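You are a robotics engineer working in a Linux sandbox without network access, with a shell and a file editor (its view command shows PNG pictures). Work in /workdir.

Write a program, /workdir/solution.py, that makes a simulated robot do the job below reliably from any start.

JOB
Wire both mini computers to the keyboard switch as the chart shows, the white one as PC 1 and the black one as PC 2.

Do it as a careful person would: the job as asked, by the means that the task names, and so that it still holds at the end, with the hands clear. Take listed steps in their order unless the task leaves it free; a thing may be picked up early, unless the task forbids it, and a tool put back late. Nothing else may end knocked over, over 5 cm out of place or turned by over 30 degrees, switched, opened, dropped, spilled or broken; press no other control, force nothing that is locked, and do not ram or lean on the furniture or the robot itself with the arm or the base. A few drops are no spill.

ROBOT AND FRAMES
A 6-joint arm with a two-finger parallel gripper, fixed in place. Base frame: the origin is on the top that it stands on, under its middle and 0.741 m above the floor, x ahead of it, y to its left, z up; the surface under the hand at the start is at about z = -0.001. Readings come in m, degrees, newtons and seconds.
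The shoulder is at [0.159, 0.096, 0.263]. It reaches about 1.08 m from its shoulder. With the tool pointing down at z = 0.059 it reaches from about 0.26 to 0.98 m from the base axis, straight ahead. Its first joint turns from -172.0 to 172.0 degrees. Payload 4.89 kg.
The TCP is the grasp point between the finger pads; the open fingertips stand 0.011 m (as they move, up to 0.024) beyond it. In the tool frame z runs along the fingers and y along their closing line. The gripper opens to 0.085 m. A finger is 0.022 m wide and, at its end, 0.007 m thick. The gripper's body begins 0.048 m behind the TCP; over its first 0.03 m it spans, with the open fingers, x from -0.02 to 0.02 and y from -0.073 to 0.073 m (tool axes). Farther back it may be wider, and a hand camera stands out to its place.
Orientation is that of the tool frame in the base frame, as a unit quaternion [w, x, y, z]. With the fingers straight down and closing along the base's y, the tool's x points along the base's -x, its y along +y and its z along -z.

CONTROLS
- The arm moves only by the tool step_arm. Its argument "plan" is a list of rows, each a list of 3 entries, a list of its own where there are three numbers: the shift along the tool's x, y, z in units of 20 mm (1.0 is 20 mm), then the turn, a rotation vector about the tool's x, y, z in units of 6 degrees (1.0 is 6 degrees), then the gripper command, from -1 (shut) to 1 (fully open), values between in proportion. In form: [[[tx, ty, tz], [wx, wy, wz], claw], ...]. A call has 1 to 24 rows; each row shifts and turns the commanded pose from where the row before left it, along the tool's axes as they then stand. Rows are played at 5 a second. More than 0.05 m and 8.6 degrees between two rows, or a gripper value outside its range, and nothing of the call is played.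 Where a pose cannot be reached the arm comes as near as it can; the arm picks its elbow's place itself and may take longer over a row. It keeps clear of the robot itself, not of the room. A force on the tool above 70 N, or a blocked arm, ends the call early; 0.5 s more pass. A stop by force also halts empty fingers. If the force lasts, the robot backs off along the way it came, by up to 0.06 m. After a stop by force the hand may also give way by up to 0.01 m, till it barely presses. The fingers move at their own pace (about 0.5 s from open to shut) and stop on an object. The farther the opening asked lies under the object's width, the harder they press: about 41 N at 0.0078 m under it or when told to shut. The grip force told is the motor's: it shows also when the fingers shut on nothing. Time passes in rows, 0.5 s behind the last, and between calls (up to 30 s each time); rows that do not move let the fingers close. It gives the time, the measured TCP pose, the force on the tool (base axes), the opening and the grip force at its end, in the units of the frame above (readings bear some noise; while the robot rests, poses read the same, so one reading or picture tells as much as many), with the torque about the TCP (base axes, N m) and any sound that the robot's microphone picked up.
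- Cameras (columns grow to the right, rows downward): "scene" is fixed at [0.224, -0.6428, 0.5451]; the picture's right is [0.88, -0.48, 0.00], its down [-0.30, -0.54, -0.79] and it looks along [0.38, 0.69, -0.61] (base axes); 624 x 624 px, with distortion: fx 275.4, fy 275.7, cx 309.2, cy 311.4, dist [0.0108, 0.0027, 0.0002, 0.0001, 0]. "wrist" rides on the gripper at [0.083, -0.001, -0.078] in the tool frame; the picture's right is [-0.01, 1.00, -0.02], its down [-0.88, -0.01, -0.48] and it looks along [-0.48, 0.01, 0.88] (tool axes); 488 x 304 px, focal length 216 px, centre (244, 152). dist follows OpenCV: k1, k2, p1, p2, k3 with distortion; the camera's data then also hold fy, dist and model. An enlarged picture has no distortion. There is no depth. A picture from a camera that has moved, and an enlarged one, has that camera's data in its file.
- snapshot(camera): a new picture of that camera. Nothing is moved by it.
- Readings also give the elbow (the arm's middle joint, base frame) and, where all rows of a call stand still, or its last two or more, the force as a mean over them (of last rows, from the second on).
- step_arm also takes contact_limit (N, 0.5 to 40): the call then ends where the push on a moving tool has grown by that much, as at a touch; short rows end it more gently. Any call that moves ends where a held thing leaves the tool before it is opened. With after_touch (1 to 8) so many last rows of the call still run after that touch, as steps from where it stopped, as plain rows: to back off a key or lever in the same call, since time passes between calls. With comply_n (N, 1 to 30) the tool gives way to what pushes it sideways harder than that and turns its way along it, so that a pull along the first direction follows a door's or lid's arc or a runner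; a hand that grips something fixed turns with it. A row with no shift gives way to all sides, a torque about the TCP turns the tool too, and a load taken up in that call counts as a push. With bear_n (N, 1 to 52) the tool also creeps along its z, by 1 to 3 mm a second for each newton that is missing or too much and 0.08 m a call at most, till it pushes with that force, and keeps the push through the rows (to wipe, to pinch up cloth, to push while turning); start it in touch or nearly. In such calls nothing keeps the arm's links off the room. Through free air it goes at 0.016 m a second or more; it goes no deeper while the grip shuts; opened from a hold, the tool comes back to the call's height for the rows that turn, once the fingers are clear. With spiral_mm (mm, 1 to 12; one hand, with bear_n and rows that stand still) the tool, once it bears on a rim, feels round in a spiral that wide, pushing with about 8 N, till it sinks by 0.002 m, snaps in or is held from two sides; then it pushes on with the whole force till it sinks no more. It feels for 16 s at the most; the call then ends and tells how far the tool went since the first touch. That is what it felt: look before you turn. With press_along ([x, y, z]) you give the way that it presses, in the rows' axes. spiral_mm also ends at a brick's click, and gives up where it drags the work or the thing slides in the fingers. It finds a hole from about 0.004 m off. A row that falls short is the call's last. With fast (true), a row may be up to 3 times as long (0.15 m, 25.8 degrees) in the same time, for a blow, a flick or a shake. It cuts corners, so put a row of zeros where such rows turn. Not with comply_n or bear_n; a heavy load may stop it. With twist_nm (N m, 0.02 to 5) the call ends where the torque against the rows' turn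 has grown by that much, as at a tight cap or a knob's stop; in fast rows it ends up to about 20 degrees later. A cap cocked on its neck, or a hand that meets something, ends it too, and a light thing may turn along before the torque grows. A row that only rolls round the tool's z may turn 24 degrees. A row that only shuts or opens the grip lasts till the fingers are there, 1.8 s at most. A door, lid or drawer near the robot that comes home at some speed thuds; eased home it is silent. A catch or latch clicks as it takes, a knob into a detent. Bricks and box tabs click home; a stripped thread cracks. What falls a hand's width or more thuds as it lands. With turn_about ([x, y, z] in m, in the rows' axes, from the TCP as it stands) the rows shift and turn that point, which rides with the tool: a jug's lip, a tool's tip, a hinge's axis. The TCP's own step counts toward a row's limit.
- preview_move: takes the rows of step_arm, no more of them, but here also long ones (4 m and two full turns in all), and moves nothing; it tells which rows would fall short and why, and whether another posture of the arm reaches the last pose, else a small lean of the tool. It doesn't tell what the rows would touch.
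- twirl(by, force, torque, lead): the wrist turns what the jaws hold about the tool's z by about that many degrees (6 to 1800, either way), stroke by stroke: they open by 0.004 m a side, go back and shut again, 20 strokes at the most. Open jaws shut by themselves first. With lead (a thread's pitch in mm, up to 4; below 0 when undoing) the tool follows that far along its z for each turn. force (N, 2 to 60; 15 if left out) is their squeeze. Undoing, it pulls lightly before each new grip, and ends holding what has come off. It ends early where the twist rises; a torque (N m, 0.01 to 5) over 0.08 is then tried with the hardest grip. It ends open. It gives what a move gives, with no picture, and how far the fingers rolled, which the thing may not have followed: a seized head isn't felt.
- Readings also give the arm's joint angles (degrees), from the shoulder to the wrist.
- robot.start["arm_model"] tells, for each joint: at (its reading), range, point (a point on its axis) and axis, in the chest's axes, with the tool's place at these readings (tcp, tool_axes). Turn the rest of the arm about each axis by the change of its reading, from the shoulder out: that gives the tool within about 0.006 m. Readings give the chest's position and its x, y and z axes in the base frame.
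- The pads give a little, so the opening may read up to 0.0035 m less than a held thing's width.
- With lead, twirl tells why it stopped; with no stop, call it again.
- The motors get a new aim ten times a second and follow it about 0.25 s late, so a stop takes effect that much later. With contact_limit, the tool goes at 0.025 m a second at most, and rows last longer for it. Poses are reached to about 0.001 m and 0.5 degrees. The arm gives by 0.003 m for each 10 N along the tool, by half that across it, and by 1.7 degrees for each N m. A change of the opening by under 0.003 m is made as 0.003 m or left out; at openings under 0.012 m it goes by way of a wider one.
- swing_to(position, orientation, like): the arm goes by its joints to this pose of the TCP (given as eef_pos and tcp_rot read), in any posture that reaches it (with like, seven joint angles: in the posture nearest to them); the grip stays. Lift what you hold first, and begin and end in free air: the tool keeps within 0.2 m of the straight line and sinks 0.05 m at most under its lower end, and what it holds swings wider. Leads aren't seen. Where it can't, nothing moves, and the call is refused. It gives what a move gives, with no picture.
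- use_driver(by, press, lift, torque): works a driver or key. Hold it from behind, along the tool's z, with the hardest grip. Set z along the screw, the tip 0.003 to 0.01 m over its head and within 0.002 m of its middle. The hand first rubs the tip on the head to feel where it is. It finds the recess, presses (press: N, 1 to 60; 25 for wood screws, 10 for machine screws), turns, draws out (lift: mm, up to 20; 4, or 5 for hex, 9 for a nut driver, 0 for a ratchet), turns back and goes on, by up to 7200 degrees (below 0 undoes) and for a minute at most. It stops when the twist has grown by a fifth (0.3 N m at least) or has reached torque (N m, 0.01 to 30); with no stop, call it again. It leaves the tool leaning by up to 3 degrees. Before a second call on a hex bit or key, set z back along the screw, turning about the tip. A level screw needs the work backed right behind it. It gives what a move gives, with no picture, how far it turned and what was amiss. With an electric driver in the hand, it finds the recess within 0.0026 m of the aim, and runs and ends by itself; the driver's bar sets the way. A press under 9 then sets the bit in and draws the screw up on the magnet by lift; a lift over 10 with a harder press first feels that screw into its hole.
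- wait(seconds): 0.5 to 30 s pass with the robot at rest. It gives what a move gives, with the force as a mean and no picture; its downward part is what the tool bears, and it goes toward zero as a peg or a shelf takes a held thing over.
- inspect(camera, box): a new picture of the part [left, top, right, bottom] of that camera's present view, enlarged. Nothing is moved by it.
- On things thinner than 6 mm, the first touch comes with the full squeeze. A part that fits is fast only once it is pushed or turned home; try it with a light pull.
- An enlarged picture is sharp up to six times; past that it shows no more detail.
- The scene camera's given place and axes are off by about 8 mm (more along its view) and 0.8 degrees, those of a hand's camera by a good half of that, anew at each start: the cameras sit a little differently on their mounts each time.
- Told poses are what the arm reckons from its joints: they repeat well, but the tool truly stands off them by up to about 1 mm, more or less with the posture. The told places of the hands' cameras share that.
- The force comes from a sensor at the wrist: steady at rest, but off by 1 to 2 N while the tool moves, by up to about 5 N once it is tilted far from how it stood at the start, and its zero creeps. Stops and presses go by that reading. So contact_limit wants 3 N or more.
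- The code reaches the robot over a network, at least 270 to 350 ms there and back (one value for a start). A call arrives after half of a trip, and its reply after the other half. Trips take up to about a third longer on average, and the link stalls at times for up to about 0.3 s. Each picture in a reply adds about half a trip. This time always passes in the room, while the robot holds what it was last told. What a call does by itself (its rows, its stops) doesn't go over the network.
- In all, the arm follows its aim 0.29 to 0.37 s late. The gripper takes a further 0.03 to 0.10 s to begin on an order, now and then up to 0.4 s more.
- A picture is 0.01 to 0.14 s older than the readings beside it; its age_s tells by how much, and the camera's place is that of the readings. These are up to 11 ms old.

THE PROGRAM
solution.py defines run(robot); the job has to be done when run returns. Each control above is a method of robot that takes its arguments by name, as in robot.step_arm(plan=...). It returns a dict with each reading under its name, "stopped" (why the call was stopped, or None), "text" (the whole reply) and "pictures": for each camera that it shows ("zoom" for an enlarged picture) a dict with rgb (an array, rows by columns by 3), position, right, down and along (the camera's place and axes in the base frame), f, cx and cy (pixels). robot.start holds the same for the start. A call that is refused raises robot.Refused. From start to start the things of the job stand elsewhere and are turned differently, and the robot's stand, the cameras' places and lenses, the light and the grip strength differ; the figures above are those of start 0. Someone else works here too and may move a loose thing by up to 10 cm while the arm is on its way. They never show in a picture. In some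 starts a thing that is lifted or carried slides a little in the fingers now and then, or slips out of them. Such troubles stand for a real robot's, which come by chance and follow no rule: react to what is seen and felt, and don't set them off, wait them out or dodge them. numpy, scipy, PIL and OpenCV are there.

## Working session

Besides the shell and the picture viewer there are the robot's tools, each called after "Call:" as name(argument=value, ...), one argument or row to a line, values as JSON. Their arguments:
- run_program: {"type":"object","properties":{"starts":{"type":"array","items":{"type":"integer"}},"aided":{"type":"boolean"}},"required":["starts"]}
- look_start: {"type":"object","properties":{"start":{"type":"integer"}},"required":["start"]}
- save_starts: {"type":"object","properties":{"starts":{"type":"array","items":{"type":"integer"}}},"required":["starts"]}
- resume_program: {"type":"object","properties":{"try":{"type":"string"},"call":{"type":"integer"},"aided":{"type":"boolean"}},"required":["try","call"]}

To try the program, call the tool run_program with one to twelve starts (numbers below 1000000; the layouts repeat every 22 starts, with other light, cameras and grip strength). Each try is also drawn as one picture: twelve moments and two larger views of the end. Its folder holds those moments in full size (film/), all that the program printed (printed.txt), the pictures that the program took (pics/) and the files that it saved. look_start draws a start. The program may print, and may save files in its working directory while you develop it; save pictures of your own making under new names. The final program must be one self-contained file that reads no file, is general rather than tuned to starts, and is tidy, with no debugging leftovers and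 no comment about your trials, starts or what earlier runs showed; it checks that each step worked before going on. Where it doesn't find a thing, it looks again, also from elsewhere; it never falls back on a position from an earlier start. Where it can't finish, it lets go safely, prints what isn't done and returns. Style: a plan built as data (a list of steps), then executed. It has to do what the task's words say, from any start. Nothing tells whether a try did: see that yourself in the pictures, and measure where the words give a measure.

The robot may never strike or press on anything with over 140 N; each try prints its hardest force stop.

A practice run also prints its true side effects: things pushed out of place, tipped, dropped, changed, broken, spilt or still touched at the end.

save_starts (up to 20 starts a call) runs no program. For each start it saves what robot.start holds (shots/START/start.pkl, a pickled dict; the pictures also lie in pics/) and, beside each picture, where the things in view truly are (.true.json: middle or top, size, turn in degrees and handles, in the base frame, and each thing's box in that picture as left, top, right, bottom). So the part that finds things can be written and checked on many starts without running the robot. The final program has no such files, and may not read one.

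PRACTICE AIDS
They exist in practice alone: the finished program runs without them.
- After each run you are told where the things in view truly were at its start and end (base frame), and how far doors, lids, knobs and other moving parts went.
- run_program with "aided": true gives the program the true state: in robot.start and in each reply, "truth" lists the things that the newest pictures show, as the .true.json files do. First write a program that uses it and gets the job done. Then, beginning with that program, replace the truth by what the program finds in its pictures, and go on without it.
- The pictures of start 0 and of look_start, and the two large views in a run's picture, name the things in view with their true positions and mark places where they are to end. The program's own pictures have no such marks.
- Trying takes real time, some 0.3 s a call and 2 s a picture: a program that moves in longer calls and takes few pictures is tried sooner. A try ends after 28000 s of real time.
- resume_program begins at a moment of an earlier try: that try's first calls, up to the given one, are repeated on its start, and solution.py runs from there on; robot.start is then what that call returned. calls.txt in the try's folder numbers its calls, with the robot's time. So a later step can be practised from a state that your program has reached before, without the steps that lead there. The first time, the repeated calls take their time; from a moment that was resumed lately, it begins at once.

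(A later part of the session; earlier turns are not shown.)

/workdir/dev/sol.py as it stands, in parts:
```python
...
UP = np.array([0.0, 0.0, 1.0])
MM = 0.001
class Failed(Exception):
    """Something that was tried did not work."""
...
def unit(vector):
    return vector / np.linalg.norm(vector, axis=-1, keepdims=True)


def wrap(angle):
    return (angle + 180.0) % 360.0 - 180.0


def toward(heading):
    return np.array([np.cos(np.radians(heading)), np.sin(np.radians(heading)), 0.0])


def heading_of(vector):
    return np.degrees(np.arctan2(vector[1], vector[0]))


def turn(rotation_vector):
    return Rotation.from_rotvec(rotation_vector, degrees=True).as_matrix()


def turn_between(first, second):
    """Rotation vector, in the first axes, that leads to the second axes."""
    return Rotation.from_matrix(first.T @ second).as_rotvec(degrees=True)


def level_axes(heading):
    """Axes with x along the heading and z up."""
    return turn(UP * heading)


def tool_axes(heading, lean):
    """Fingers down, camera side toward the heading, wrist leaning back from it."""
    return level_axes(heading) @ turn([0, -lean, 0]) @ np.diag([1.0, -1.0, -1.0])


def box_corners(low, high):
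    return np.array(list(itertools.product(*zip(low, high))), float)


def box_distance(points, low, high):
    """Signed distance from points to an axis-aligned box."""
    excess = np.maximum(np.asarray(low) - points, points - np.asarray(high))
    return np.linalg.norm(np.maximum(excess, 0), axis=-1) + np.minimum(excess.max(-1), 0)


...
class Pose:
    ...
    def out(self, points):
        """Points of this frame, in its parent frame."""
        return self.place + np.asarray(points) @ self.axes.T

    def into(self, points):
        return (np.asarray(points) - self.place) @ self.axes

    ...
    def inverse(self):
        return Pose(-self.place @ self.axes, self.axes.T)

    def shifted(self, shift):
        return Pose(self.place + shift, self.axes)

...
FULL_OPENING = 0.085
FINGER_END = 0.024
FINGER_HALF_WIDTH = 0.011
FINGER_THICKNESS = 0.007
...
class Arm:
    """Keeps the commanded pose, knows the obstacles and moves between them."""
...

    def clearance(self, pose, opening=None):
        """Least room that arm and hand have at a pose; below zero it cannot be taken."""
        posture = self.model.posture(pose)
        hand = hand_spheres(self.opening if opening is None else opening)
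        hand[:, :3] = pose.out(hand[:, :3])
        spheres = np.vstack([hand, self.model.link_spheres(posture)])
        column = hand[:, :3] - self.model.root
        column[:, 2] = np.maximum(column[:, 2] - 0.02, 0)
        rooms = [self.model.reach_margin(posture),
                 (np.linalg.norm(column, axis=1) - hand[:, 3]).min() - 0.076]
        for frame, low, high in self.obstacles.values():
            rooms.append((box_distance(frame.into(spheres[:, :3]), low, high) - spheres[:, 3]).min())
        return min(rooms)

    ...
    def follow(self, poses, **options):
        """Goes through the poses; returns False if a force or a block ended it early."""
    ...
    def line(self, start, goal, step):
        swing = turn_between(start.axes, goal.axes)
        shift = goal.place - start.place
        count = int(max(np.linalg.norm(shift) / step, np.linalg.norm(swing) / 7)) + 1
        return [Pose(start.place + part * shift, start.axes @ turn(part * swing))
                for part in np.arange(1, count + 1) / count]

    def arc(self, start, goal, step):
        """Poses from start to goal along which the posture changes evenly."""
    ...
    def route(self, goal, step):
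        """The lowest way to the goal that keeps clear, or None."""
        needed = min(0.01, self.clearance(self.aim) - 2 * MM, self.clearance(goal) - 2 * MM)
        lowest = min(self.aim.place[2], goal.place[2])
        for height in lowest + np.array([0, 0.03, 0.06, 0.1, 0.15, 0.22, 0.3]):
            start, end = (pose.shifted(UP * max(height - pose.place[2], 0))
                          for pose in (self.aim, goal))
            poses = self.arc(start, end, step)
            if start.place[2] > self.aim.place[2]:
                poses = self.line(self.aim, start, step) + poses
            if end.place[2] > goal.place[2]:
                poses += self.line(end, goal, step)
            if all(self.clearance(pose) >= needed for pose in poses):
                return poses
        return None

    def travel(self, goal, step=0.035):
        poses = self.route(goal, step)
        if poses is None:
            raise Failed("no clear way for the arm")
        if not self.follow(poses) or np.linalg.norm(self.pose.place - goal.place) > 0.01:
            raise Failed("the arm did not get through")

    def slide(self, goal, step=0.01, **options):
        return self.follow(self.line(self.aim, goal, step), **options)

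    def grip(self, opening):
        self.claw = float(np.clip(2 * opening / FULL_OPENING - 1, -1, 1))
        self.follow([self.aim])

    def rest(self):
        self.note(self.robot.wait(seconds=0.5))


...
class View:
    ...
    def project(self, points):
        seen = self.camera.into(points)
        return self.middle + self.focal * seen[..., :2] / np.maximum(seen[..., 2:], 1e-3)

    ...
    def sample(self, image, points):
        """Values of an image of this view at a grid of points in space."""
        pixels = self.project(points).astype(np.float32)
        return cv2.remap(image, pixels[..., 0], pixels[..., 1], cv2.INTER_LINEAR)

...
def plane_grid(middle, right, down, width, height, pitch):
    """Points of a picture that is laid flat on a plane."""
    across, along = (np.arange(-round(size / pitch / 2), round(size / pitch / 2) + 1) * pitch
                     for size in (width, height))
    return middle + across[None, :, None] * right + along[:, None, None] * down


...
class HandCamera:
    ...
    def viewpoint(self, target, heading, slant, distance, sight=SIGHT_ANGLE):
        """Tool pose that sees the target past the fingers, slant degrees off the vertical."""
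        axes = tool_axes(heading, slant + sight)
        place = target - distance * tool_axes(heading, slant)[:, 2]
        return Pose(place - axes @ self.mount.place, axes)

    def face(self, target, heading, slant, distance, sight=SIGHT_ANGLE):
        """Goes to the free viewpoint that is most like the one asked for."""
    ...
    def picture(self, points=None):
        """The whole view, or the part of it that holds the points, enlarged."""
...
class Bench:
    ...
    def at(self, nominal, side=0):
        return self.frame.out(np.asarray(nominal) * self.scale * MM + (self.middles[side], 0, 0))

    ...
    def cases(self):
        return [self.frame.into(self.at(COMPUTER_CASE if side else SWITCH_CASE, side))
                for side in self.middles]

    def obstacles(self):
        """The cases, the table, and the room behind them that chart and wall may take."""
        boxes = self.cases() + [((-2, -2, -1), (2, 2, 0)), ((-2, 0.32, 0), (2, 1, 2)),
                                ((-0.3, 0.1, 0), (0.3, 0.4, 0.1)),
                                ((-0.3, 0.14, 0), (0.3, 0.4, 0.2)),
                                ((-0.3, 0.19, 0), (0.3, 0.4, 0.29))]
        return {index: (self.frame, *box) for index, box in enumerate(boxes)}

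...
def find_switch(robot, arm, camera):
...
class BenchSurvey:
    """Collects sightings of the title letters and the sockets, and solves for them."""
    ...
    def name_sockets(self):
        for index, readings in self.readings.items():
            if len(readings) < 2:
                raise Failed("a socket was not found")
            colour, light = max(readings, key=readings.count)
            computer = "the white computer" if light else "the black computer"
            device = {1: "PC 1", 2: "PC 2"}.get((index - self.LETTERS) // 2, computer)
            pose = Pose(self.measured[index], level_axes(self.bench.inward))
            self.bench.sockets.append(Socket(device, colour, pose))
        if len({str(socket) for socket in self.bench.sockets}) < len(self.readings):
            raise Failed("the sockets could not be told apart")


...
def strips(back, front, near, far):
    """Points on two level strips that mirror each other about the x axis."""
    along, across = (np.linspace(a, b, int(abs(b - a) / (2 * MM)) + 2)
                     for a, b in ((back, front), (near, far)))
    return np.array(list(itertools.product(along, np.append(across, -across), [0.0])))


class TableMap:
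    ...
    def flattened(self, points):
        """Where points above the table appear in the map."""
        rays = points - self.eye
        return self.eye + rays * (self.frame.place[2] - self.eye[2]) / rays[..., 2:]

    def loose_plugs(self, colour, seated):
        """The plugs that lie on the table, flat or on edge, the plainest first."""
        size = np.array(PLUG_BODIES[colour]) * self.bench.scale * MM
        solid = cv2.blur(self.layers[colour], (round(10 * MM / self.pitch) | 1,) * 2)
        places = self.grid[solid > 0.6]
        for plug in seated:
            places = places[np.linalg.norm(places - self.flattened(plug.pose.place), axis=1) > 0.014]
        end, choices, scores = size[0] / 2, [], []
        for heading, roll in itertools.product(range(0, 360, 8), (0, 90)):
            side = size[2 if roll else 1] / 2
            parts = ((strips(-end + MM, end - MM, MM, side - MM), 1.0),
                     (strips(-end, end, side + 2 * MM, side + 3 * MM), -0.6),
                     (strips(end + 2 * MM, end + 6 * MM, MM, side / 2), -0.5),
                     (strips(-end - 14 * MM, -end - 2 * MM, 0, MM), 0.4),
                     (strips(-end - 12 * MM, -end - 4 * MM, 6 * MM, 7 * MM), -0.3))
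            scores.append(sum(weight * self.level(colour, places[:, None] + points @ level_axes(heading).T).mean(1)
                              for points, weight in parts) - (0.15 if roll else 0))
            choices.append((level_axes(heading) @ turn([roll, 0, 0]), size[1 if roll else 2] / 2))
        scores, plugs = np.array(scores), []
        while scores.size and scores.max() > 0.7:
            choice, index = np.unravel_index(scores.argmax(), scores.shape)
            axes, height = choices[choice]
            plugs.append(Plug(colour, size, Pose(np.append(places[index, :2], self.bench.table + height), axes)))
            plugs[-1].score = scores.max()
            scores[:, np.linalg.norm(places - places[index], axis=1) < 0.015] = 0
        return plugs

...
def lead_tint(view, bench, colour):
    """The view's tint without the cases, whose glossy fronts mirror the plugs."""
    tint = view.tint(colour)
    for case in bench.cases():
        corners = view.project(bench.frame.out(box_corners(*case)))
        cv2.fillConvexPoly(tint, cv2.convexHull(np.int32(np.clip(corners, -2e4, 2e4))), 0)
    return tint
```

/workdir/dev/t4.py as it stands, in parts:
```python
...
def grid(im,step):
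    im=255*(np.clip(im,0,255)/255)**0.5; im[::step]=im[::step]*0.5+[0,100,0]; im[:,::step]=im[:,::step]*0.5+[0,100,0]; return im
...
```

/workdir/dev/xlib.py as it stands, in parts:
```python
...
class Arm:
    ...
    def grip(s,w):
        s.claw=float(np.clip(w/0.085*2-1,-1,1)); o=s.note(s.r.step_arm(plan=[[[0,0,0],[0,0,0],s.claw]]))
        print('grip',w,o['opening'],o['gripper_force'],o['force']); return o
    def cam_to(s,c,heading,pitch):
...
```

View /tmp/a.png

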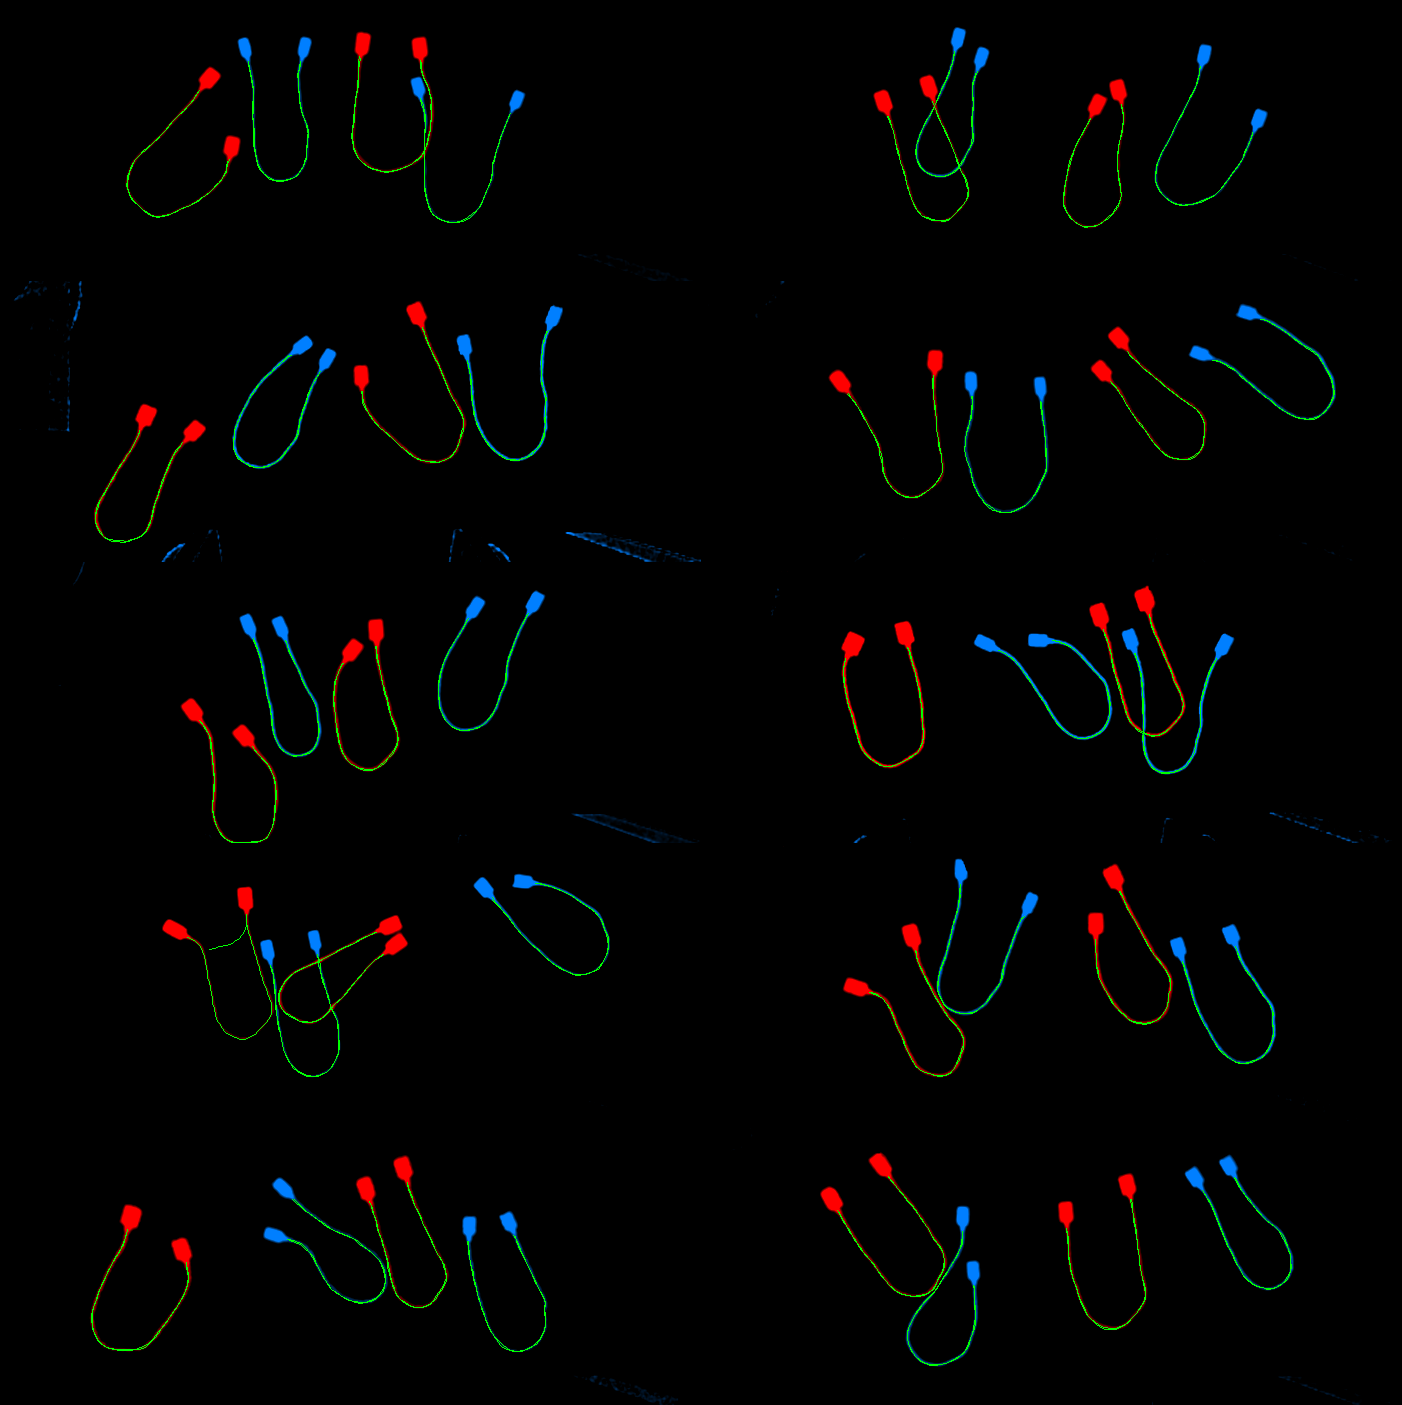

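```bash
cd /workdir/dev; cat > p5_leads.py <<'E'
# ------------------------------------------------------------------- leads
# A plug's frame lies in the middle of its body, with x toward its metal tongue.

PLUG_BODIES = {"red": (30, 21, 12), "blue": (28, 17, 10)}
PLUG_ROUNDING = 0.0014
TONGUE = 0.0085
SLEEVE = 0.01
CORD_LENGTH = 0.4
CORD_STEP = 0.008


@dataclass(eq=False)
class Plug:
    colour: str
    size: np.ndarray
    pose: Pose
    socket: Socket = None
    mate: object = None
    cord: np.ndarray = None

    @classmethod
    def seated(cls, bench, socket):
        size = np.array(PLUG_BODIES[socket.colour]) * bench.scale * MM
        pose = Pose(socket.pose.out((-size[0] / 2, 0, 0)), socket.pose.axes)
        return cls(socket.colour, size, pose, socket)

    @property
    def tail(self):
        return self.pose.out((-self.size[0] / 2 - SLEEVE, 0, 0))

    @property
    def on_edge(self):
        return self.size[2] > self.size[1]

    def surroundings(self, margin):
        half = (self.size / 2 + margin) * (1, 1, 0)
        return self.pose.out(box_corners(-half, half))


def lead_tint(view, bench, colour):
    """The view's tint without the cases, whose glossy fronts mirror the plugs."""
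    tint = view.tint(colour)
    for case in bench.cases():
        corners = view.project(bench.frame.out(box_corners(*case)))
        cv2.fillConvexPoly(tint, cv2.convexHull(np.int32(np.clip(corners, -2e4, 2e4))), 0)
    return tint


def strips(back, front, near, far):
    """Points on two level strips that mirror each other about the x axis."""
    along, across = (np.linspace(a, b, int(abs(b - a) / (2 * MM)) + 2)
                     for a, b in ((back, front), (near, far)))
    return np.array(list(itertools.product(along, np.append(across, -across), [0.0])))


def plug_pattern(size):
    """Weighted groups of points: where a plug shows its colour and where it does not."""
    end, side = size[:2] / 2
    return ((strips(-end + MM, end - MM, MM, side - MM), 1.0),
            (strips(-end - 14 * MM, -end - 2 * MM, 0, MM), 0.4),
            (strips(-end, end, side + 2 * MM, side + 3 * MM), -0.6),
            (strips(end + 2 * MM, end + 6 * MM, MM, side / 2), -0.5),
            (strips(-end - 12 * MM, -end - 4 * MM, 6 * MM, 7 * MM), -0.3))


class TableMap:
    """The leads' colours, laid flat from pictures taken at one viewpoint."""

    def __init__(self, bench, views, area, pitch):
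        self.bench, self.pitch, self.eye = bench, pitch, views[0].camera.place
        low, high = np.array(area)
        right, inward, _ = bench.frame.axes.T
        middle = bench.frame.out((low + high) / 2 * (1, 1, 0) + UP * 5 * MM)
        self.grid = plane_grid(middle, right, inward, *(high - low)[:2], pitch)
        self.frame = Pose(self.grid[0, 0], bench.frame.axes)
        self.solid, self.faint = {}, {}
        for colour in PLUG_BODIES:
            tints = [view.sample(lead_tint(view, bench, colour), self.grid) for view in views]
            layer = cv2.GaussianBlur(np.max(tints, axis=0), (0, 0), 0.6)
            layer /= max(self.blurred(layer, 0.009).max(), 0.2)
            self.solid[colour] = np.clip((layer - 0.25) / 0.4, 0, 1)
            self.faint[colour] = np.clip((layer - 0.12) / 0.25, 0, 1)
        taken = np.max(list(self.solid.values()), axis=0) > 0.3
        self.free = ndimage.distance_transform_edt(~taken) * pitch

    def blurred(self, layer, width):
        return cv2.blur(layer, (round(width / self.pitch) | 1,) * 2)

    def read(self, layer, points):
        cells = np.moveaxis(self.frame.into(points)[..., 1::-1], -1, 0) / self.pitch
        return ndimage.map_coordinates(layer, cells, order=1)

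    def room(self, points):
        """The least distance from the points to any lead."""
        return self.read(self.free, np.atleast_2d(points)).min()

    def flattened(self, points):
        """Where points above the table appear in the map."""
        rays = points - self.eye
        return self.eye + rays * (self.frame.place[2] - self.eye[2]) / rays[..., 2:]

    def loose_plugs(self, colour, seated):
        """The plugs that lie on the table, flat or on edge, the plainest first."""
        layer = self.solid[colour]
        places = self.grid[self.blurred(layer, 0.01) > 0.5]
        for plug in seated:
            places = places[np.linalg.norm(places - self.flattened(plug.pose.place), axis=1) > 0.02]
        flat = np.array(PLUG_BODIES[colour]) * self.bench.scale * MM
        choices, scores = [], []
        for size, doubt in ((flat, 0), (flat[[0, 2, 1]], 0.15)):
            pattern = plug_pattern(size)
            for axes in map(level_axes, range(0, 360, 8)):
                choices.append((size, axes))
                scores.append(sum(weight * self.read(layer, places[:, None] + points @ axes.T).mean(1)
                                  for points, weight in pattern) - doubt)
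        scores, plugs = np.array(scores), []
        while scores.size and scores.max() > 0.75:
            choice, index = np.unravel_index(scores.argmax(), scores.shape)
            size, axes = choices[choice]
            pose = Pose(np.append(places[index, :2], self.bench.table + size[2] / 2), axes)
            plugs.append(Plug(colour, size, pose))
            plugs[-1].score = scores.max()  #DEV
            reach = size / 2 + (0.012, 0.005, 1)
            scores[:, box_distance(pose.into(places), -reach, reach) < 0] = 0
        return plugs

    def trace(self, plug, others):
        """Follows the cord from a plug; gives the cost and path of reaching each other plug."""
        bends = np.radians([-28, -15, -6, 0, 6, 15, 28])
        paths = self.flattened(plug.tail)[None, None]
        angles, costs = np.radians([plug.pose.heading + 180]), np.zeros(1)
        arrivals = {other: (np.inf, None) for other in others}
        for length in np.arange(CORD_STEP, 1.25 * CORD_LENGTH, CORD_STEP):
            parents = np.repeat(np.arange(len(costs)), len(bends))
            angles = (angles[:, None] + bends).ravel()
            ways = np.column_stack([np.cos(angles), np.sin(angles), np.zeros(len(angles))])
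            places = paths[parents, -1] + ways * CORD_STEP
            costs = (costs[:, None] + 2 * bends ** 2).ravel() + 1
            costs -= self.read(self.faint[plug.colour], places)
            order = np.argsort(costs)
            cells = np.round(np.column_stack([places[:, :2] / 0.004, angles / 0.3]))[order]
            kept = order[np.sort(np.unique(cells, axis=0, return_index=True)[1])[:400]]
            paths = np.concatenate([paths[parents[kept]], places[kept, None]], axis=1)
            angles, costs, ways = angles[kept], costs[kept], ways[kept]
            for other in others:
                misses = np.linalg.norm(paths[:, -1] - self.flattened(other.tail), axis=1)
                totals = (costs + misses / 0.005 + 3 * (1 - ways @ other.pose.axes[:, 0])
                          + ((length - CORD_LENGTH) / 0.03) ** 2)
                if totals.min() < arrivals[other][0]:
                    arrivals[other] = totals.min(), paths[totals.argmin()]
        return arrivals

    def pair_up(self, plugs, may_pair):
        """Tells each of the four plugs of a colour its mate and the course of its cord."""
        ways = {plug: self.trace(plug, set(plugs) - {plug}) for plug in plugs}
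        pairings = [list(zip(order, order[::-1])) for order in itertools.permutations(plugs)]
        pairings = [pairs for pairs in pairings if all(may_pair(*pair) for pair in pairs)]
        for plug, mate in min(pairings, key=lambda pairs: sum(ways[a][b][0] for a, b in pairs)):
            plug.mate, plug.cord = mate, ways[plug][mate][1]
            plug.costs = (ways[plug][mate][0], min(w[0] for o, w in ways[plug].items() if o is not mate))  #DEV


def outline(view, pose, corners):
    """Points on a box that make its outline in a view, and the outward direction at each."""
    pixels = view.project(pose.out(corners))
    per_metre = view.focal / np.linalg.norm(pose.place - view.camera.place)
    hull = cv2.convexHull(np.float32(pixels), returnPoints=False).ravel()
    points, normals = [], []
    for first, second in zip(hull, np.roll(hull, -1)):
        across, down = pixels[second] - pixels[first]
        count = int(np.hypot(across, down) / per_metre / (0.5 * MM))
        points += list(np.linspace(corners[first], corners[second], count))
        normals += [(down, -across)] * count
    return np.array(points), unit(np.array(normals)) * per_metre


def fit_plug(view, plug, freedom):
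    """Fits a plug's outline to a view by the chosen ones of its x, y, z, roll, pitch, yaw.

    Returns the pose and the share of the outline that lies on an edge of the plug's colour."""
    tint = cv2.GaussianBlur(view.tint(plug.colour), (0, 0), 1.0)
    corners = box_corners(PLUG_ROUNDING - plug.size / 2, plug.size / 2 - PLUG_ROUNDING)
    pose = plug.pose

    def moved(values):
        change = values @ np.eye(6)[list(freedom)]
        return pose @ Pose(change[:3] * MM, turn(change[3:]))

    def misses(values):
        offsets = edges - view.project(moved(values).out(points))
        return (np.sum(offsets * normals, axis=1) / np.sum(normals ** 2, axis=1) - PLUG_ROUNDING) / MM

    for reach in (7, 3, 1.5):
        points, normals = outline(view, pose, corners)
        steps = PLUG_ROUNDING + np.arange(-reach - 0.6, reach + 0.6, 0.1) * MM
        lines = view.project(pose.out(points))[:, None] + steps[:, None] * normals[:, None]
        profiles = ndimage.map_coordinates(tint, lines.T[::-1], order=1, mode="nearest").T
        falls = profiles[:, :-8] + profiles[:, 2:-6] - profiles[:, 6:-2] - profiles[:, 8:]
        edges = lines[np.arange(len(lines)), falls.argmax(1) + 4]
        sharp = falls.max(1) > max(0.4 * np.median(profiles.max(1)), 0.06)
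        fit = optimize.least_squares(lambda values: np.append(misses(values) * sharp, 0.1 * values),
                                     np.zeros(len(freedom)), loss="cauchy", f_scale=reach / 5)
        share = np.mean(sharp & (np.abs(misses(fit.x)) < 0.8))
        pose = moved(fit.x)
    return pose, share


E
cat > p6_job.py <<'E'
# ---------------------------------------------------------------- handling
# A hold is the tool's pose in the frame of the plug or cord that it takes.

LEAD_AREA = ((-0.5, -0.38, 0), (0.55, 0.04, 0))
WORK_AREA = ((-0.3, -0.27, -1), (0.4, -0.07, 1))
OVERVIEWS = ((0.02, 0, 0.55), (-0.1, 15, 0.55), (0.15, -12, 0.55), (0.02, 25, 0.6))
LEANS = (12, 18, 24, 28, 32, 36, 40, 45, 50)
LEAST_ROOM = 0.003
FINGER_GAPS = (0.006, 0.004, 0.0025)
STAGING = (-0.07, 0, 0.02)
DIAGONAL = 28
AIM_OFFSETS = ((0, 0), (0, 1.4), (0, -1.4), (1.8, 0), (-1.8, 0), (0, 2.8), (0, -2.8))
ENTERED = 0.0048
PROBING_FORCE = 16
GRIPPED_FORCE = 22
HOME_FORCE = 55


def tip_hold(lean, height):
    """The hold whose lowest fingertip corner is at a height, with the pads about the origin."""
    axes, sine = tool_axes(0, lean), np.sin(np.radians(lean))
    tips = np.array([0.008 * sine - 0.001, 0, height + FINGER_HALF_WIDTH * sine])
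    return Pose(tips - axes[:, 2] * FINGER_END, axes)


def diagonal_hold(roll, lean):
    """A hold on two opposite edges of a plug that stands free in a socket."""
    axes = turn([roll, 0, 0]) @ tool_axes(0, lean)
    return Pose(-axes[:, 2] * (FINGER_END - 0.008), axes)


def pushing_hold(plug, roll, lean):
    """The fingertips' front corners on the back of the body, either side of the sleeve."""
    axes = turn([roll, 0, 0]) @ tool_axes(0, lean)
    return Pose((-plug.size[0] / 2, 0, -0.5 * MM) - axes @ (FINGER_HALF_WIDTH, 0, FINGER_END), axes)


def footprints(near, opening):
    """The ground that the fingers cover as they close from an opening."""
    return strips(-0.013, 0.013, near, opening / 2 + FINGER_THICKNESS + MM)


class Hand:
    """Picks plugs up, carries them and pushes them into sockets."""

    def __init__(self, arm, camera, bench):
        self.arm, self.camera, self.bench = arm, camera, bench
        self.plug = None
        self.hold = None

    def reaches(self, pose, hold, opening, approach=(0, 0, 0.04)):
        return all(self.arm.clearance((pose @ hold).shifted(pose.axes @ shift), opening) > LEAST_ROOM
                   for shift in ((0, 0, 0), approach))

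    def reaches_socket(self, socket, hold):
        home = Plug.seated(self.bench, socket)
        return all(self.reaches(home.pose, hold, home.size[1] + 0.009, approach)
                   for approach in (STAGING, (-0.015, 0, 0), (-0.01, 0, 0.025)))

    def leans_for(self, socket):
        """The leans at which a plug that was taken from the table can go into the socket."""
        height = -Plug.seated(self.bench, socket).size[2] / 2
        return [lean for lean in LEANS if self.reaches_socket(socket, tip_hold(lean, height))]

    def move(self, goal, step=0.01, **options):
        if not self.arm.slide(goal, step, **options):
            raise Failed("the hand met something or lost its load")

    def grip_on_table(self, goal, opening):
        """Feels down to the table and shuts the fingers; gives how far above the goal that was."""
        arm = self.arm
        arm.grip(opening)
        arm.travel(goal.shifted(UP * 0.04))
        heights = np.append(np.arange(0.035, 0.003, -0.004), np.arange(0.002, -0.004, -0.0005))
        arm.follow([goal.shifted(UP * height) for height in heights], contact_limit=4)
        log('touch %.1f F%.1f' % ((arm.pose.place - goal.place)[2] / MM, arm.force[2]))  #DEV
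        if (arm.pose.place - goal.place)[2] > 0.0027:
            raise Failed("something lay under a finger")
        arm.grip(0)
        arm.rest()
        return (arm.pose.place - goal.place)[2]

    def pick(self, plug, lean, opening):
        arm = self.arm
        rise = self.grip_on_table(plug.pose @ tip_hold(lean, -plug.size[2] / 2), opening)
        log('grip rise %.1f F%.1f open %.1f (%.1f) %.0fN' % (rise / MM, arm.force[2], arm.opening / MM, plug.size[1] / MM, SPY.log[-1][2]['gripper_force']))  #DEV
        if not -0.0025 < arm.opening - plug.size[1] < 0.0012:
            raise Failed("the fingers did not close squarely on the plug")
        between = arm.pose.into(plug.pose.place + UP * rise) * (1, 0, 1)
        plug.pose = Pose(arm.pose.out(between), level_axes(heading_of(arm.pose.axes[:, 1]) + 90))
        self.plug, self.hold = plug, plug.pose.inverse() @ arm.pose
        shift = self.look_in_hand()
        if shift is not None and abs(shift) > 0.003:
            self.plug = None
            raise Failed("the plug was not where it had been seen")
        room = -self.bench.frame.into(plug.pose.place)[1]
        away = -toward(self.bench.inward) * np.clip(0.05 - room, 0, 0.015)
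        self.move(arm.aim.shifted(UP * 0.05 + away))

    def look_in_hand(self):
        """Corrects the hold from a picture; gives by how much, or None if the plug is not plain."""
        plug = self.plug
        plug.pose = self.arm.pose @ self.hold.inverse()
        view = self.camera.picture(plug.surroundings(0.012))
        pose, share = fit_plug(view, plug, (0, 1))
        dev_hand(self, view, plug, pose, share)  #DEV
        if share < 0.65:
            return None
        self.hold = pose.inverse() @ self.arm.pose
        return plug.pose.into(pose.place)[0]

    def carry_to(self, socket):
        """Brings the held plug before a socket; tells whether it still sits as it was taken."""
        home = Plug.seated(self.bench, socket).pose
        self.arm.travel((home @ self.hold).shifted(home.axes @ STAGING), 0.02)
        self.arm.rest()
        shift = self.look_in_hand()
        return shift is not None and abs(shift) < 0.001

    def push(self, home, inward, gap, limit):
        """Pushes toward a pose, giving way sideways, until it snaps or the force passes the
        limit for the gap that is left.  Returns whether it snapped, and that gap."""
        arm = self.arm
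        arm.rest()
        arm.heard.clear()
        free, pushing, left = arm.force, 0, gap
        trace = ''  #DEV
        while not arm.snapped() and pushing < limit(left) and left > -0.004 and gap > -0.03:
            gap -= 2 * MM
            goal = home.shifted(-inward * gap)
            if not arm.follow(arm.line(arm.aim, goal, 0.0011) + [goal] * 2):
                break
            force = arm.force - free
            pushing, left = -force @ inward, (home.place - arm.pose.place) @ inward
            home = home.shifted((force + pushing * inward) * 0.045 * MM)
            trace += ' %.1f/%.0f,%.0f,%.0f' % (left / MM, pushing, force @ np.cross(UP, inward), force[2])  #DEV
        log('push' + trace, arm.heard); self.centred = home  #DEV
        arm.aim = arm.pose
        return arm.snapped(), left

    def insert(self, socket):
        """Puts the held plug into a socket, feeling for the hole; tells whether it snapped."""
        home = Plug.seated(self.bench, socket).pose @ self.hold
        inward = socket.pose.axes[:, 0]
        gap = TONGUE + 0.002
        self.move(home.shifted(-inward * 0.02), 0.008)
        for offset in AIM_OFFSETS:
            aim = home.shifted(socket.pose.axes @ (0, *offset) * MM)
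            self.move(aim.shifted(-inward * gap), 0.003)
            snapped, left = self.push(aim, inward, gap,
                                      lambda left: PROBING_FORCE if left > ENTERED else GRIPPED_FORCE)
            log('  centred', np.round((self.centred.place - home.place) @ socket.pose.axes / MM, 1), np.round((self.arm.pose.place - home.place) @ socket.pose.axes / MM, 1))  #DEV
            if snapped or left < ENTERED:
                self.release(self.arm.opening + 0.009)
                return snapped
            self.move(self.arm.aim.shifted(-inward * (gap + 0.004 - left)), 0.002)
        self.move(home.shifted(socket.pose.axes @ STAGING))
        raise Failed("the plug did not go in")

    def release(self, opening):
        """Opens the fingers a little and draws them off."""
        arm = self.arm
        arm.follow([arm.aim] * 2)
        arm.grip(opening)
        self.plug = None
        back = unit(UP - arm.aim.axes[:, 2])
        arm.slide(arm.aim.shifted(back * 0.03), 0.008)

    def take_diagonally(self, socket, hold):
        """Draws the plug out of a socket with the hand rolled to one side."""
        arm, plug = self.arm, Plug.seated(self.bench, socket)
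        goal = plug.pose @ hold
        arm.grip(plug.size[1] + 0.014)
        arm.travel(goal.shifted(-goal.axes[:, 2] * 0.03))
        self.move(goal, 0.005, contact_limit=8)
        arm.grip(0)
        self.plug, self.hold = plug, plug.pose.inverse() @ arm.pose
        self.move(goal.shifted(plug.pose.axes @ (-0.022, 0, 0)), 0.0015)
        self.move(goal.shifted(plug.pose.axes @ STAGING))
        arm.rest()
        self.look_in_hand()

    def press_home(self, socket):
        """Pushes on the back of a plug that is in its socket; tells whether it snapped."""
        arm, plug = self.arm, Plug.seated(self.bench, socket)
        inward, gap = socket.pose.axes[:, 0], TONGUE + 0.001
        holds = (pushing_hold(plug, roll, lean)
                 for roll in (0, 10, -10, 20, -20, 30, -30) for lean in (25, 32, 40, 50))
        hold = next((hold for hold in holds if self.reaches_socket(socket, hold)), None)
        if hold is None:
            raise Failed("the back of the plug cannot be reached")
        behind = (plug.pose @ hold).shifted(-inward * gap)
        arm.grip(0.02)
        arm.travel(behind.shifted(UP * 0.025))
        self.move(behind, 0.005, contact_limit=8)
        arm.grip(0.009)
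        snapped, _ = self.push(plug.pose @ hold, inward, gap, lambda left: HOME_FORCE)
        arm.slide(arm.aim.shifted(-inward * 0.004), 0.002)
        self.release(0.02)
        return snapped

    def put_down(self, pose):
        goal = pose @ self.hold
        self.arm.travel(goal.shifted(UP * 0.04), 0.02)
        self.arm.slide(goal, 0.004, contact_limit=4)
        self.release(self.arm.opening + 0.014)


class Wiring:
    """Keeps track of the leads and carries out the steps of the plan."""

    def __init__(self, arm, camera, bench):
        self.arm, self.camera, self.bench = arm, camera, bench
        self.hand = Hand(arm, camera, bench)
        self.seated = {}
        self.home = set()
        self.map = None
        self.fumbles = 0
        self.partner = {a: b for a, b in itertools.permutations(bench.sockets, 2)
                        if a.colour == b.colour and {a.device, b.device} in CONNECTIONS}

    def note_seated(self, socket):
        plug = self.seated[socket] = Plug.seated(self.bench, socket)
        self.arm.obstacles[socket] = (plug.pose, -plug.size / 2 - (SLEEVE, 0, 0), plug.size / 2)

    def note_empty(self, socket):
        self.seated.pop(socket, None)
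        self.arm.obstacles.pop(socket, None)
        self.home.discard(socket)

    def may_pair(self, plug, mate):
        if plug.socket and (mate.socket or self.partner[plug.socket] in self.seated):
            return self.partner[plug.socket] is mate.socket
        return True

    def survey(self, colour):
        """Finds the four plugs of a colour and their cords, from elsewhere if need be."""
        bench = self.bench
        seated = [plug for plug in self.seated.values() if plug.colour == colour]
        for along, slant, distance in OVERVIEWS:
            self.camera.face(bench.frame.out((along, -0.16, 0)), bench.inward, slant, distance)
            self.arm.grip(FULL_OPENING)
            views = [self.camera.picture(bench.frame.out(box_corners((left, -0.35, 0), (right, 0.02, 0))))
                     for left, right in ((LEAD_AREA[0][0], 0.05), (0, LEAD_AREA[1][0]))]
            self.map = TableMap(bench, views, LEAD_AREA, 1.5 * MM)
            plugs = (seated + self.map.loose_plugs(colour, seated))[:4]
            if len(plugs) == 4:
                self.map.pair_up(plugs, self.may_pair)
                dev_survey(self, plugs)  #DEV
                return plugs
            dev_survey(self, plugs)  #DEV
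        raise Failed(f"a {colour} plug was not found")

    def plug_for(self, socket, plugs):
        """The far end of the lead in the partner socket; else, of the free lead on the
        socket's side, the end that leaves its loop uncrossed."""
        partner = self.partner[socket]
        if partner in self.seated:
            return self.seated[partner].mate
        right = self.bench.frame.axes[:, 0]
        side = self.bench.frame.into(socket.pose.place)[0]
        plug = max((plug for plug in plugs if not plug.socket and not plug.mate.socket),
                   key=lambda plug: side * (plug.pose.place + plug.mate.pose.place) @ right)
        anticlockwise = np.cross(plug.cord, np.roll(plug.cord, -1, axis=0))[:, 2].sum() > 0
        on_left = (partner.pose.place - socket.pose.place) @ right > 0
        return plug if anticlockwise == on_left else plug.mate

    def look_closely(self, plug):
        """Measures a loose plug from nearby; gives the opening that its neighbours allow."""
        bench = self.bench
        swing = np.clip(wrap(plug.pose.heading - bench.inward), -40, 40)
        self.camera.face(plug.pose.place, bench.inward + swing, 0, 0.2, sight=24)
        view = self.camera.picture(plug.surroundings(0.03))
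        middle = bench.frame.into(plug.pose.place)
        near = TableMap(bench, [view], (middle - 0.05, middle + 0.05), MM)
        seated = [other for other in self.seated.values() if other.colour == plug.colour]
        for seen in near.loose_plugs(plug.colour, seated):
            if np.linalg.norm(seen.pose.place - plug.pose.place) < 0.012:
                plug.size = seen.size
                plug.pose, share = fit_plug(view, seen, (0, 1, 5))
                dev_close(self, view, plug, seen, share, near)  #DEV
                width = plug.size[1]
                return next((width + 2 * gap for gap in FINGER_GAPS if share > 0.6 and near.room(
                    plug.pose.out(footprints(width / 2 + 0.003, width + 2 * gap))) > 0), None)
        raise Failed("the plug has been moved")

    def lean_for(self, pose, size, leans):
        """The first of the leans at which a plug at a pose on the table can be taken."""
        return next((lean for lean in leans if self.hand.reaches(
            pose, tip_hold(lean, -size[2] / 2), size[1] + 2 * FINGER_GAPS[0])), None)

    def within_bounds(self, place, plug, slack):
        """Whether a point of a lead, with so much cord to the far plug, may be taken there."""
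        return (box_distance(self.bench.frame.into(place), *WORK_AREA) < 0
                and not (plug.mate.socket and np.linalg.norm(place - plug.mate.tail) > slack - 0.06))

    def free_spot(self, plug, socket, leans):
        """A pose on the open table, near a socket, from which the plug is easily taken."""
        spots = [Pose(np.append(socket.pose.out((-back, aside, 0))[:2], self.bench.table + plug.size[2] / 2),
                      socket.pose.axes)
                 for back in np.arange(0.08, 0.25, 0.015) for aside in np.arange(-0.18, 0.19, 0.015)]
        spots.sort(key=lambda spot: 0.1 * np.linalg.norm(spot.place - socket.pose.place)
                   - min(self.map.room(spot.place), 0.04))
        for spot in spots:
            if self.within_bounds(spot.place, plug, CORD_LENGTH) and self.lean_for(spot, plug.size, leans):
                return spot
        raise Failed("there is no free spot for the plug")

    def drag_clear(self, plug, leans):
        """Draws a plug that cannot be taken where it lies to open table, by its cord."""
        options = []
        for index in range(2, len(plug.cord) // 2):
            start = Pose(np.append(plug.cord[index, :2], self.bench.table),
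                         level_axes(heading_of(plug.cord[index - 1] - plug.cord[index + 1])))
            if self.map.room(start.out(footprints(0.007, 0.018))) <= 0:
                continue
            leash = plug.pose.place - start.place
            for swing, way in itertools.product(range(-60, 61, 20), (0.03, 0.05, 0.07, 0.1, 0.13)):
                axes = level_axes(heading_of(leash) + swing)
                spot = Pose(plug.pose.place - axes[:, 0] * way, axes)
                end = Pose(spot.out((-np.linalg.norm(leash), 0, 0.004)), axes)
                merit = (min(self.map.room(spot.place), 0.04) - 0.06 * way
                         - 0.06 * index * CORD_STEP - 5e-5 * abs(swing))
                options.append((merit, index, start, end, spot))
        holds = [Pose(np.zeros(3), level_axes(facing)) @ tip_hold(lean, 0)
                 for lean in (0, 15) for facing in (0, 180)]
        for _, index, start, end, spot in sorted(options, key=lambda option: -option[0]):
            if (self.within_bounds(end.place, plug, CORD_LENGTH - index * CORD_STEP)
                    and self.lean_for(spot, plug.size, leans)):
                for hold in holds:
                    if self.hand.reaches(start, hold, 0.018) and self.hand.reaches(end, hold, 0.018):
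                        log('drag', index, np.round(self.bench.frame.into([plug.pose.place, start.place, end.place, spot.place])[:, :2].ravel(), 3))  #DEV
                        return self.drag(start @ hold, end @ hold)
        raise Failed("the plug cannot be freed")

    def drag(self, start, end):
        self.hand.grip_on_table(start, 0.018)
        log('cord opening', self.arm.opening)  #DEV
        if self.arm.opening < MM:
            raise Failed("the fingers missed the cord")
        self.hand.move(start.shifted(UP * 0.014), 0.005)
        self.arm.slide(end.shifted(UP * 0.005), 0.005, contact_limit=6)
        self.arm.slide(self.arm.aim.shifted(-UP * 0.008), 0.004, contact_limit=4)
        self.hand.release(0.018)

    def fetch(self, socket, leans):
        """Ends with the right plug for a socket in the hand, after making it takeable."""
        for _ in range(4):
            plug = self.plug_for(socket, self.survey(socket.colour))
            opening = self.look_closely(plug)
            lean = self.lean_for(plug.pose, plug.size, LEANS if plug.on_edge else leans)
            log('opening', opening and round(opening, 4), 'lean', lean, leans)  #DEV
            if opening is None or lean is None or self.fumbles >= 2:
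                self.fumbles = 0
                self.drag_clear(plug, leans)
                continue
            self.fumbles += 1
            self.hand.pick(plug, lean, opening)
            self.fumbles = 0
            if not plug.on_edge:
                return plug
            spot = self.free_spot(plug, socket, leans).shifted(UP * 0.008)
            tipped = [spot @ Pose(np.zeros(3), turn([roll, 0, 0])) for roll in (45, -45)]
            self.hand.put_down(max(tipped, key=lambda pose: self.arm.clearance(pose @ self.hand.hold)))
        raise Failed("the plug could not be brought into the open")

    def way_round(self, socket):
        """For a socket that the upright hand cannot reach: a free socket in which the plug
        can be taken anew, and the rolled hold for that."""
        spare = [other for other in self.bench.sockets if other.colour == socket.colour
                 and other not in self.seated and self.hand.leans_for(other)]
        spare.sort(key=lambda other: np.linalg.norm(other.pose.place - socket.pose.place))
        for other, lean, roll in itertools.product(spare, LEANS[1:], (DIAGONAL, -DIAGONAL)):
            hold = diagonal_hold(roll, lean)
            if self.hand.reaches_socket(socket, hold) and self.hand.reaches_socket(other, hold):
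                return other, hold
        raise Failed("the hand cannot reach the socket")

    def plug_in(self, socket):
        """Step: brings the right plug into a socket."""
        hand = self.hand
        if socket in self.seated:
            return
        first, hold = (socket, None) if hand.leans_for(socket) else self.way_round(socket)
        leans = hand.leans_for(first)
        plug = self.fetch(socket, leans)
        try:
            snapped = self.deliver(first)
            if hold is not None:
                hand.take_diagonally(first, hold)
                snapped = self.deliver(socket)
        except Failed:
            if hand.plug is not None and self.arm.opening > MM:
                hand.put_down(self.free_spot(plug, first, leans).shifted(UP * MM))
            raise
        self.note_seated(socket)
        if snapped:
            self.home.add(socket)

    def deliver(self, socket):
        if not self.hand.carry_to(socket):
            raise Failed("the plug slid in the fingers")
        return self.hand.insert(socket)

    def gap_at(self, socket):
        """How far the plug in a socket stands off the front, or None if there is none."""
        plug = Plug.seated(self.bench, socket)
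        for swing, slant in ((0, 8), (25, 25)):
            self.camera.face(plug.pose.place, self.bench.inward + swing, slant, 0.19)
            view = self.camera.picture(plug.surroundings(0.015))
            pose, share = fit_plug(view, plug, (0, 1, 5))
            log('gap', np.round(plug.pose.into(pose.place) / MM, 1), round(share, 2), dev_truth(plug.pose))  #DEV
            if share > 0.5:
                return -plug.pose.into(pose.place)[0]
        return None

    def confirm(self, socket):
        """Step: makes sure that the plug in a socket is fully home."""
        gap = self.gap_at(socket)
        if gap is None:
            self.note_empty(socket)
            raise Failed("the socket is empty")
        if socket in self.home and gap < 0.0015:
            return
        self.note_empty(socket)
        try:
            snapped = self.hand.press_home(socket)
        finally:
            self.note_seated(socket)
        gap = self.gap_at(socket)
        if gap is None or gap > (0.0015 if snapped else 0.0008):
            raise Failed("the plug is not fully home")
        self.home.add(socket)

    def connect(self, socket):
        self.plug_in(socket)
        self.confirm(socket)


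# -------------------------------------------------------------------- plan

CONNECTIONS = ({"the white computer", "PC 1"}, {"the black computer", "PC 2"})
TRIES = 4
ROUNDS = 3


@dataclass
class Step:
    action: str
    socket: Socket


def build_plan(wiring):
    """Awkward sockets come first, then those whose plugs lie where later cords would cover them."""
    bench, order = wiring.bench, {}
    for colour in PLUG_BODIES:
        plugs = wiring.survey(colour)
        for socket in bench.sockets:
            if socket.colour == colour:
                depth = -bench.frame.into(wiring.plug_for(socket, plugs).pose.place)[1]
                order[socket] = bool(wiring.hand.leans_for(socket)), depth
    return [Step("connect", socket) for socket in sorted(order, key=order.get)]


def let_go(arm):
    """Opens the fingers and lifts the hand off whatever it was at."""
    arm.aim = arm.pose
    arm.grip(max(arm.opening + 0.008, 0.02))
    arm.slide(arm.aim.shifted(UP * np.clip(0.13 - arm.aim.place[2], 0, 0.1)), 0.008)


def execute(plan, wiring):
    for step in plan:
        for _ in range(TRIES):
            try:
                log('==', step.action, step.socket)  #DEV
                getattr(wiring, step.action)(step.socket)
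                break
            except Failed as reason:
                print(f"{step.socket}: {reason}")
                log('!!', reason)  #DEV
                let_go(wiring.arm)


def run(robot):
    arm = Arm(robot)
    camera = HandCamera(robot, arm)
    bench = find_switch(robot, arm, camera)
    BenchSurvey(arm, camera, bench).run()
    dev_bench(bench, camera)  #DEV
    wiring = Wiring(arm, camera, bench)
    plan = build_plan(wiring)
    for _ in range(ROUNDS):
        execute([step for step in plan if step.socket not in wiring.home], wiring)
    let_go(arm)
    for socket in bench.sockets:
        if socket not in wiring.home:
            print(f"Not done: {socket}")
E
python3 - <<'E'
s=open('/workdir/dev/p2_arm.py').read()
s=s.replace('''    def clearance(self, pose, opening=None):''','''    def snapped(self):
        return any("snap" in sound or "click" in sound for sound in self.heard)

    def clearance(self, pose, opening=None):''')
s=s.replace('''        for height in lowest + np.array([0, 0.03, 0.06, 0.1, 0.15, 0.22, 0.3]):
            start, end = (pose.shifted(UP * max(height - pose.place[2], 0))
                          for pose in (self.aim, goal))
            poses = self.arc(start, end, step)
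''','''        heights = lowest + np.array([0, 0.03, 0.06, 0.1, 0.15, 0.22, 0.3])
        for height, way in itertools.product(heights, (self.line, self.arc)):
            start, end = (pose.shifted(UP * max(height - pose.place[2], 0))
                          for pose in (self.aim, goal))
            poses = way(start, end, step)
''')
open('/workdir/dev/p2_arm.py','w').write(s)
E
cat > shim.py <<'E'

# ---- development only
import pickle, time, traceback
class Spy:
    def __init__(s, robot):
        s._r=robot; s.start=robot.start; s.Refused=robot.Refused; s.log=[('start',{},robot.start)]; s.truth=robot.start.get('truth'); s.time=0
    def __getattr__(s, name):
        f=getattr(s._r,name)
        def call(**kw):
            if s.time>LIMIT: raise SystemError('dev time limit')
            o=f(**kw); s.log.append((name,kw,o)); s.time=o.get('time',s.time)
            if o.get('truth'): s.truth=o['truth']
            if o.get('stopped') and 'contact_limit' not in kw: log('stopped:',o['stopped'][:90],o.get('force'))
            if o.get('heard') and o['heard']!='snap': log('heard:',o['heard'])
            return o
        return call
LIMIT=2000
np.set_printoptions(suppress=True,linewidth=200)
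def log(*a): print('[%d %.0f]'%(len(SPY.log)-1,SPY.time),*a,file=OUT,flush=True)
def dev_truth(pose):
    ts=[t for t in SPY.log[-1][2].get('truth') or [] if 'plug' in t['name']]
    if not ts: return ''
    t=min(ts,key=lambda t:np.linalg.norm(t['centre']-pose.place))
    return 'T%s y%.0f t%s'%(np.round(pose.into(t['centre'])*1000,1),wrap(t.get('yaw',0)+90-pose.heading),t.get('tilt'))
def dev_bench(b,c):
    log('bench',np.round(b.frame.place,4),round(b.frame.heading,2),round(b.scale,4),np.round(c.mount_error*[1e3,1e3,1e3,1,1,1],2))
    pickle.dump((b.frame.place,b.frame.axes,b.scale,b.middles,[(s.device,s.colour,s.pose.place,s.pose.axes) for s in b.sockets],c.mount_error),open('bench.pkl','wb'))
def dev_survey(w,plugs):
    m=w.map; im=np.ascontiguousarray(np.dstack([m.solid['blue']+m.faint['blue'],m.solid['blue'],m.solid['red']+m.faint['red']])*127).astype(np.uint8)
    for p in plugs:
        if p.cord is not None and len(plugs)==4: cv2.polylines(im,[np.int32(m.frame.into(p.cord)[:,:2]/m.pitch)],False,(0,255,0))
    cv2.imwrite('map%03d.png'%(len(SPY.log)-1),im[::-1])
    log('survey',' '.join(('S' if p.socket else '%.2f'%p.score)+'E'*int(p.on_edge)+('(%.0f/%.0f)'%p.costs if len(plugs)==4 else '') for p in plugs))
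def dev_close(w,view,plug,seen,share,near):
    log('close',np.round(w.bench.frame.into(plug.pose.place)[:2],3),round(wrap(plug.pose.heading-w.bench.inward)),'%.2f %.2f'%(seen.score,share),dev_truth(plug.pose))
def dev_hand(h,view,plug,pose,share):
    p3,s3=fit_plug(view,plug,(0,1,2,4))
    log('hand',np.round(plug.pose.into(pose.place)[:2]*1000,2),'%.2f'%share,'3d',np.round(plug.pose.into(p3.place)*1000,1),round(turn_between(plug.pose.axes,p3.axes)[1],1),dev_truth(plug.pose))
_run=run
def run(robot):
    global SPY,OUT
    OUT=open('out.txt','w')
    SPY=Spy(robot); t=time.time(); c=time.process_time()
    try: _run(SPY)
    except Exception: traceback.print_exc(file=__import__('sys').stdout)
    pickle.dump(SPY.log,open('log.pkl','wb')); print('real %.0f cpu %.0f'%(time.time()-t,time.process_time()-c))
E
cat > mk.sh <<'E'
#!/bin/bash
cd /workdir/dev
cat p1_base.py p2_arm.py p3_camera.py p4_devices.py p5_leads.py p6_job.py > sol.py
if [ "$1" = final ]; then grep -v '#DEV' sol.py > ../solution.py; else cat sol.py shim.py > ../solution.py; fi
python3 -c "import ast;ast.parse(open('/workdir/solution.py').read())" && python3 -c "import sol" && wc -l ../solution.py
E
chmod +x mk.sh; ./mk.sh; sed -i 's/^LIMIT=2000/LIMIT=1000/' ../solution.py
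```

```text
1500 ../solution.py
```

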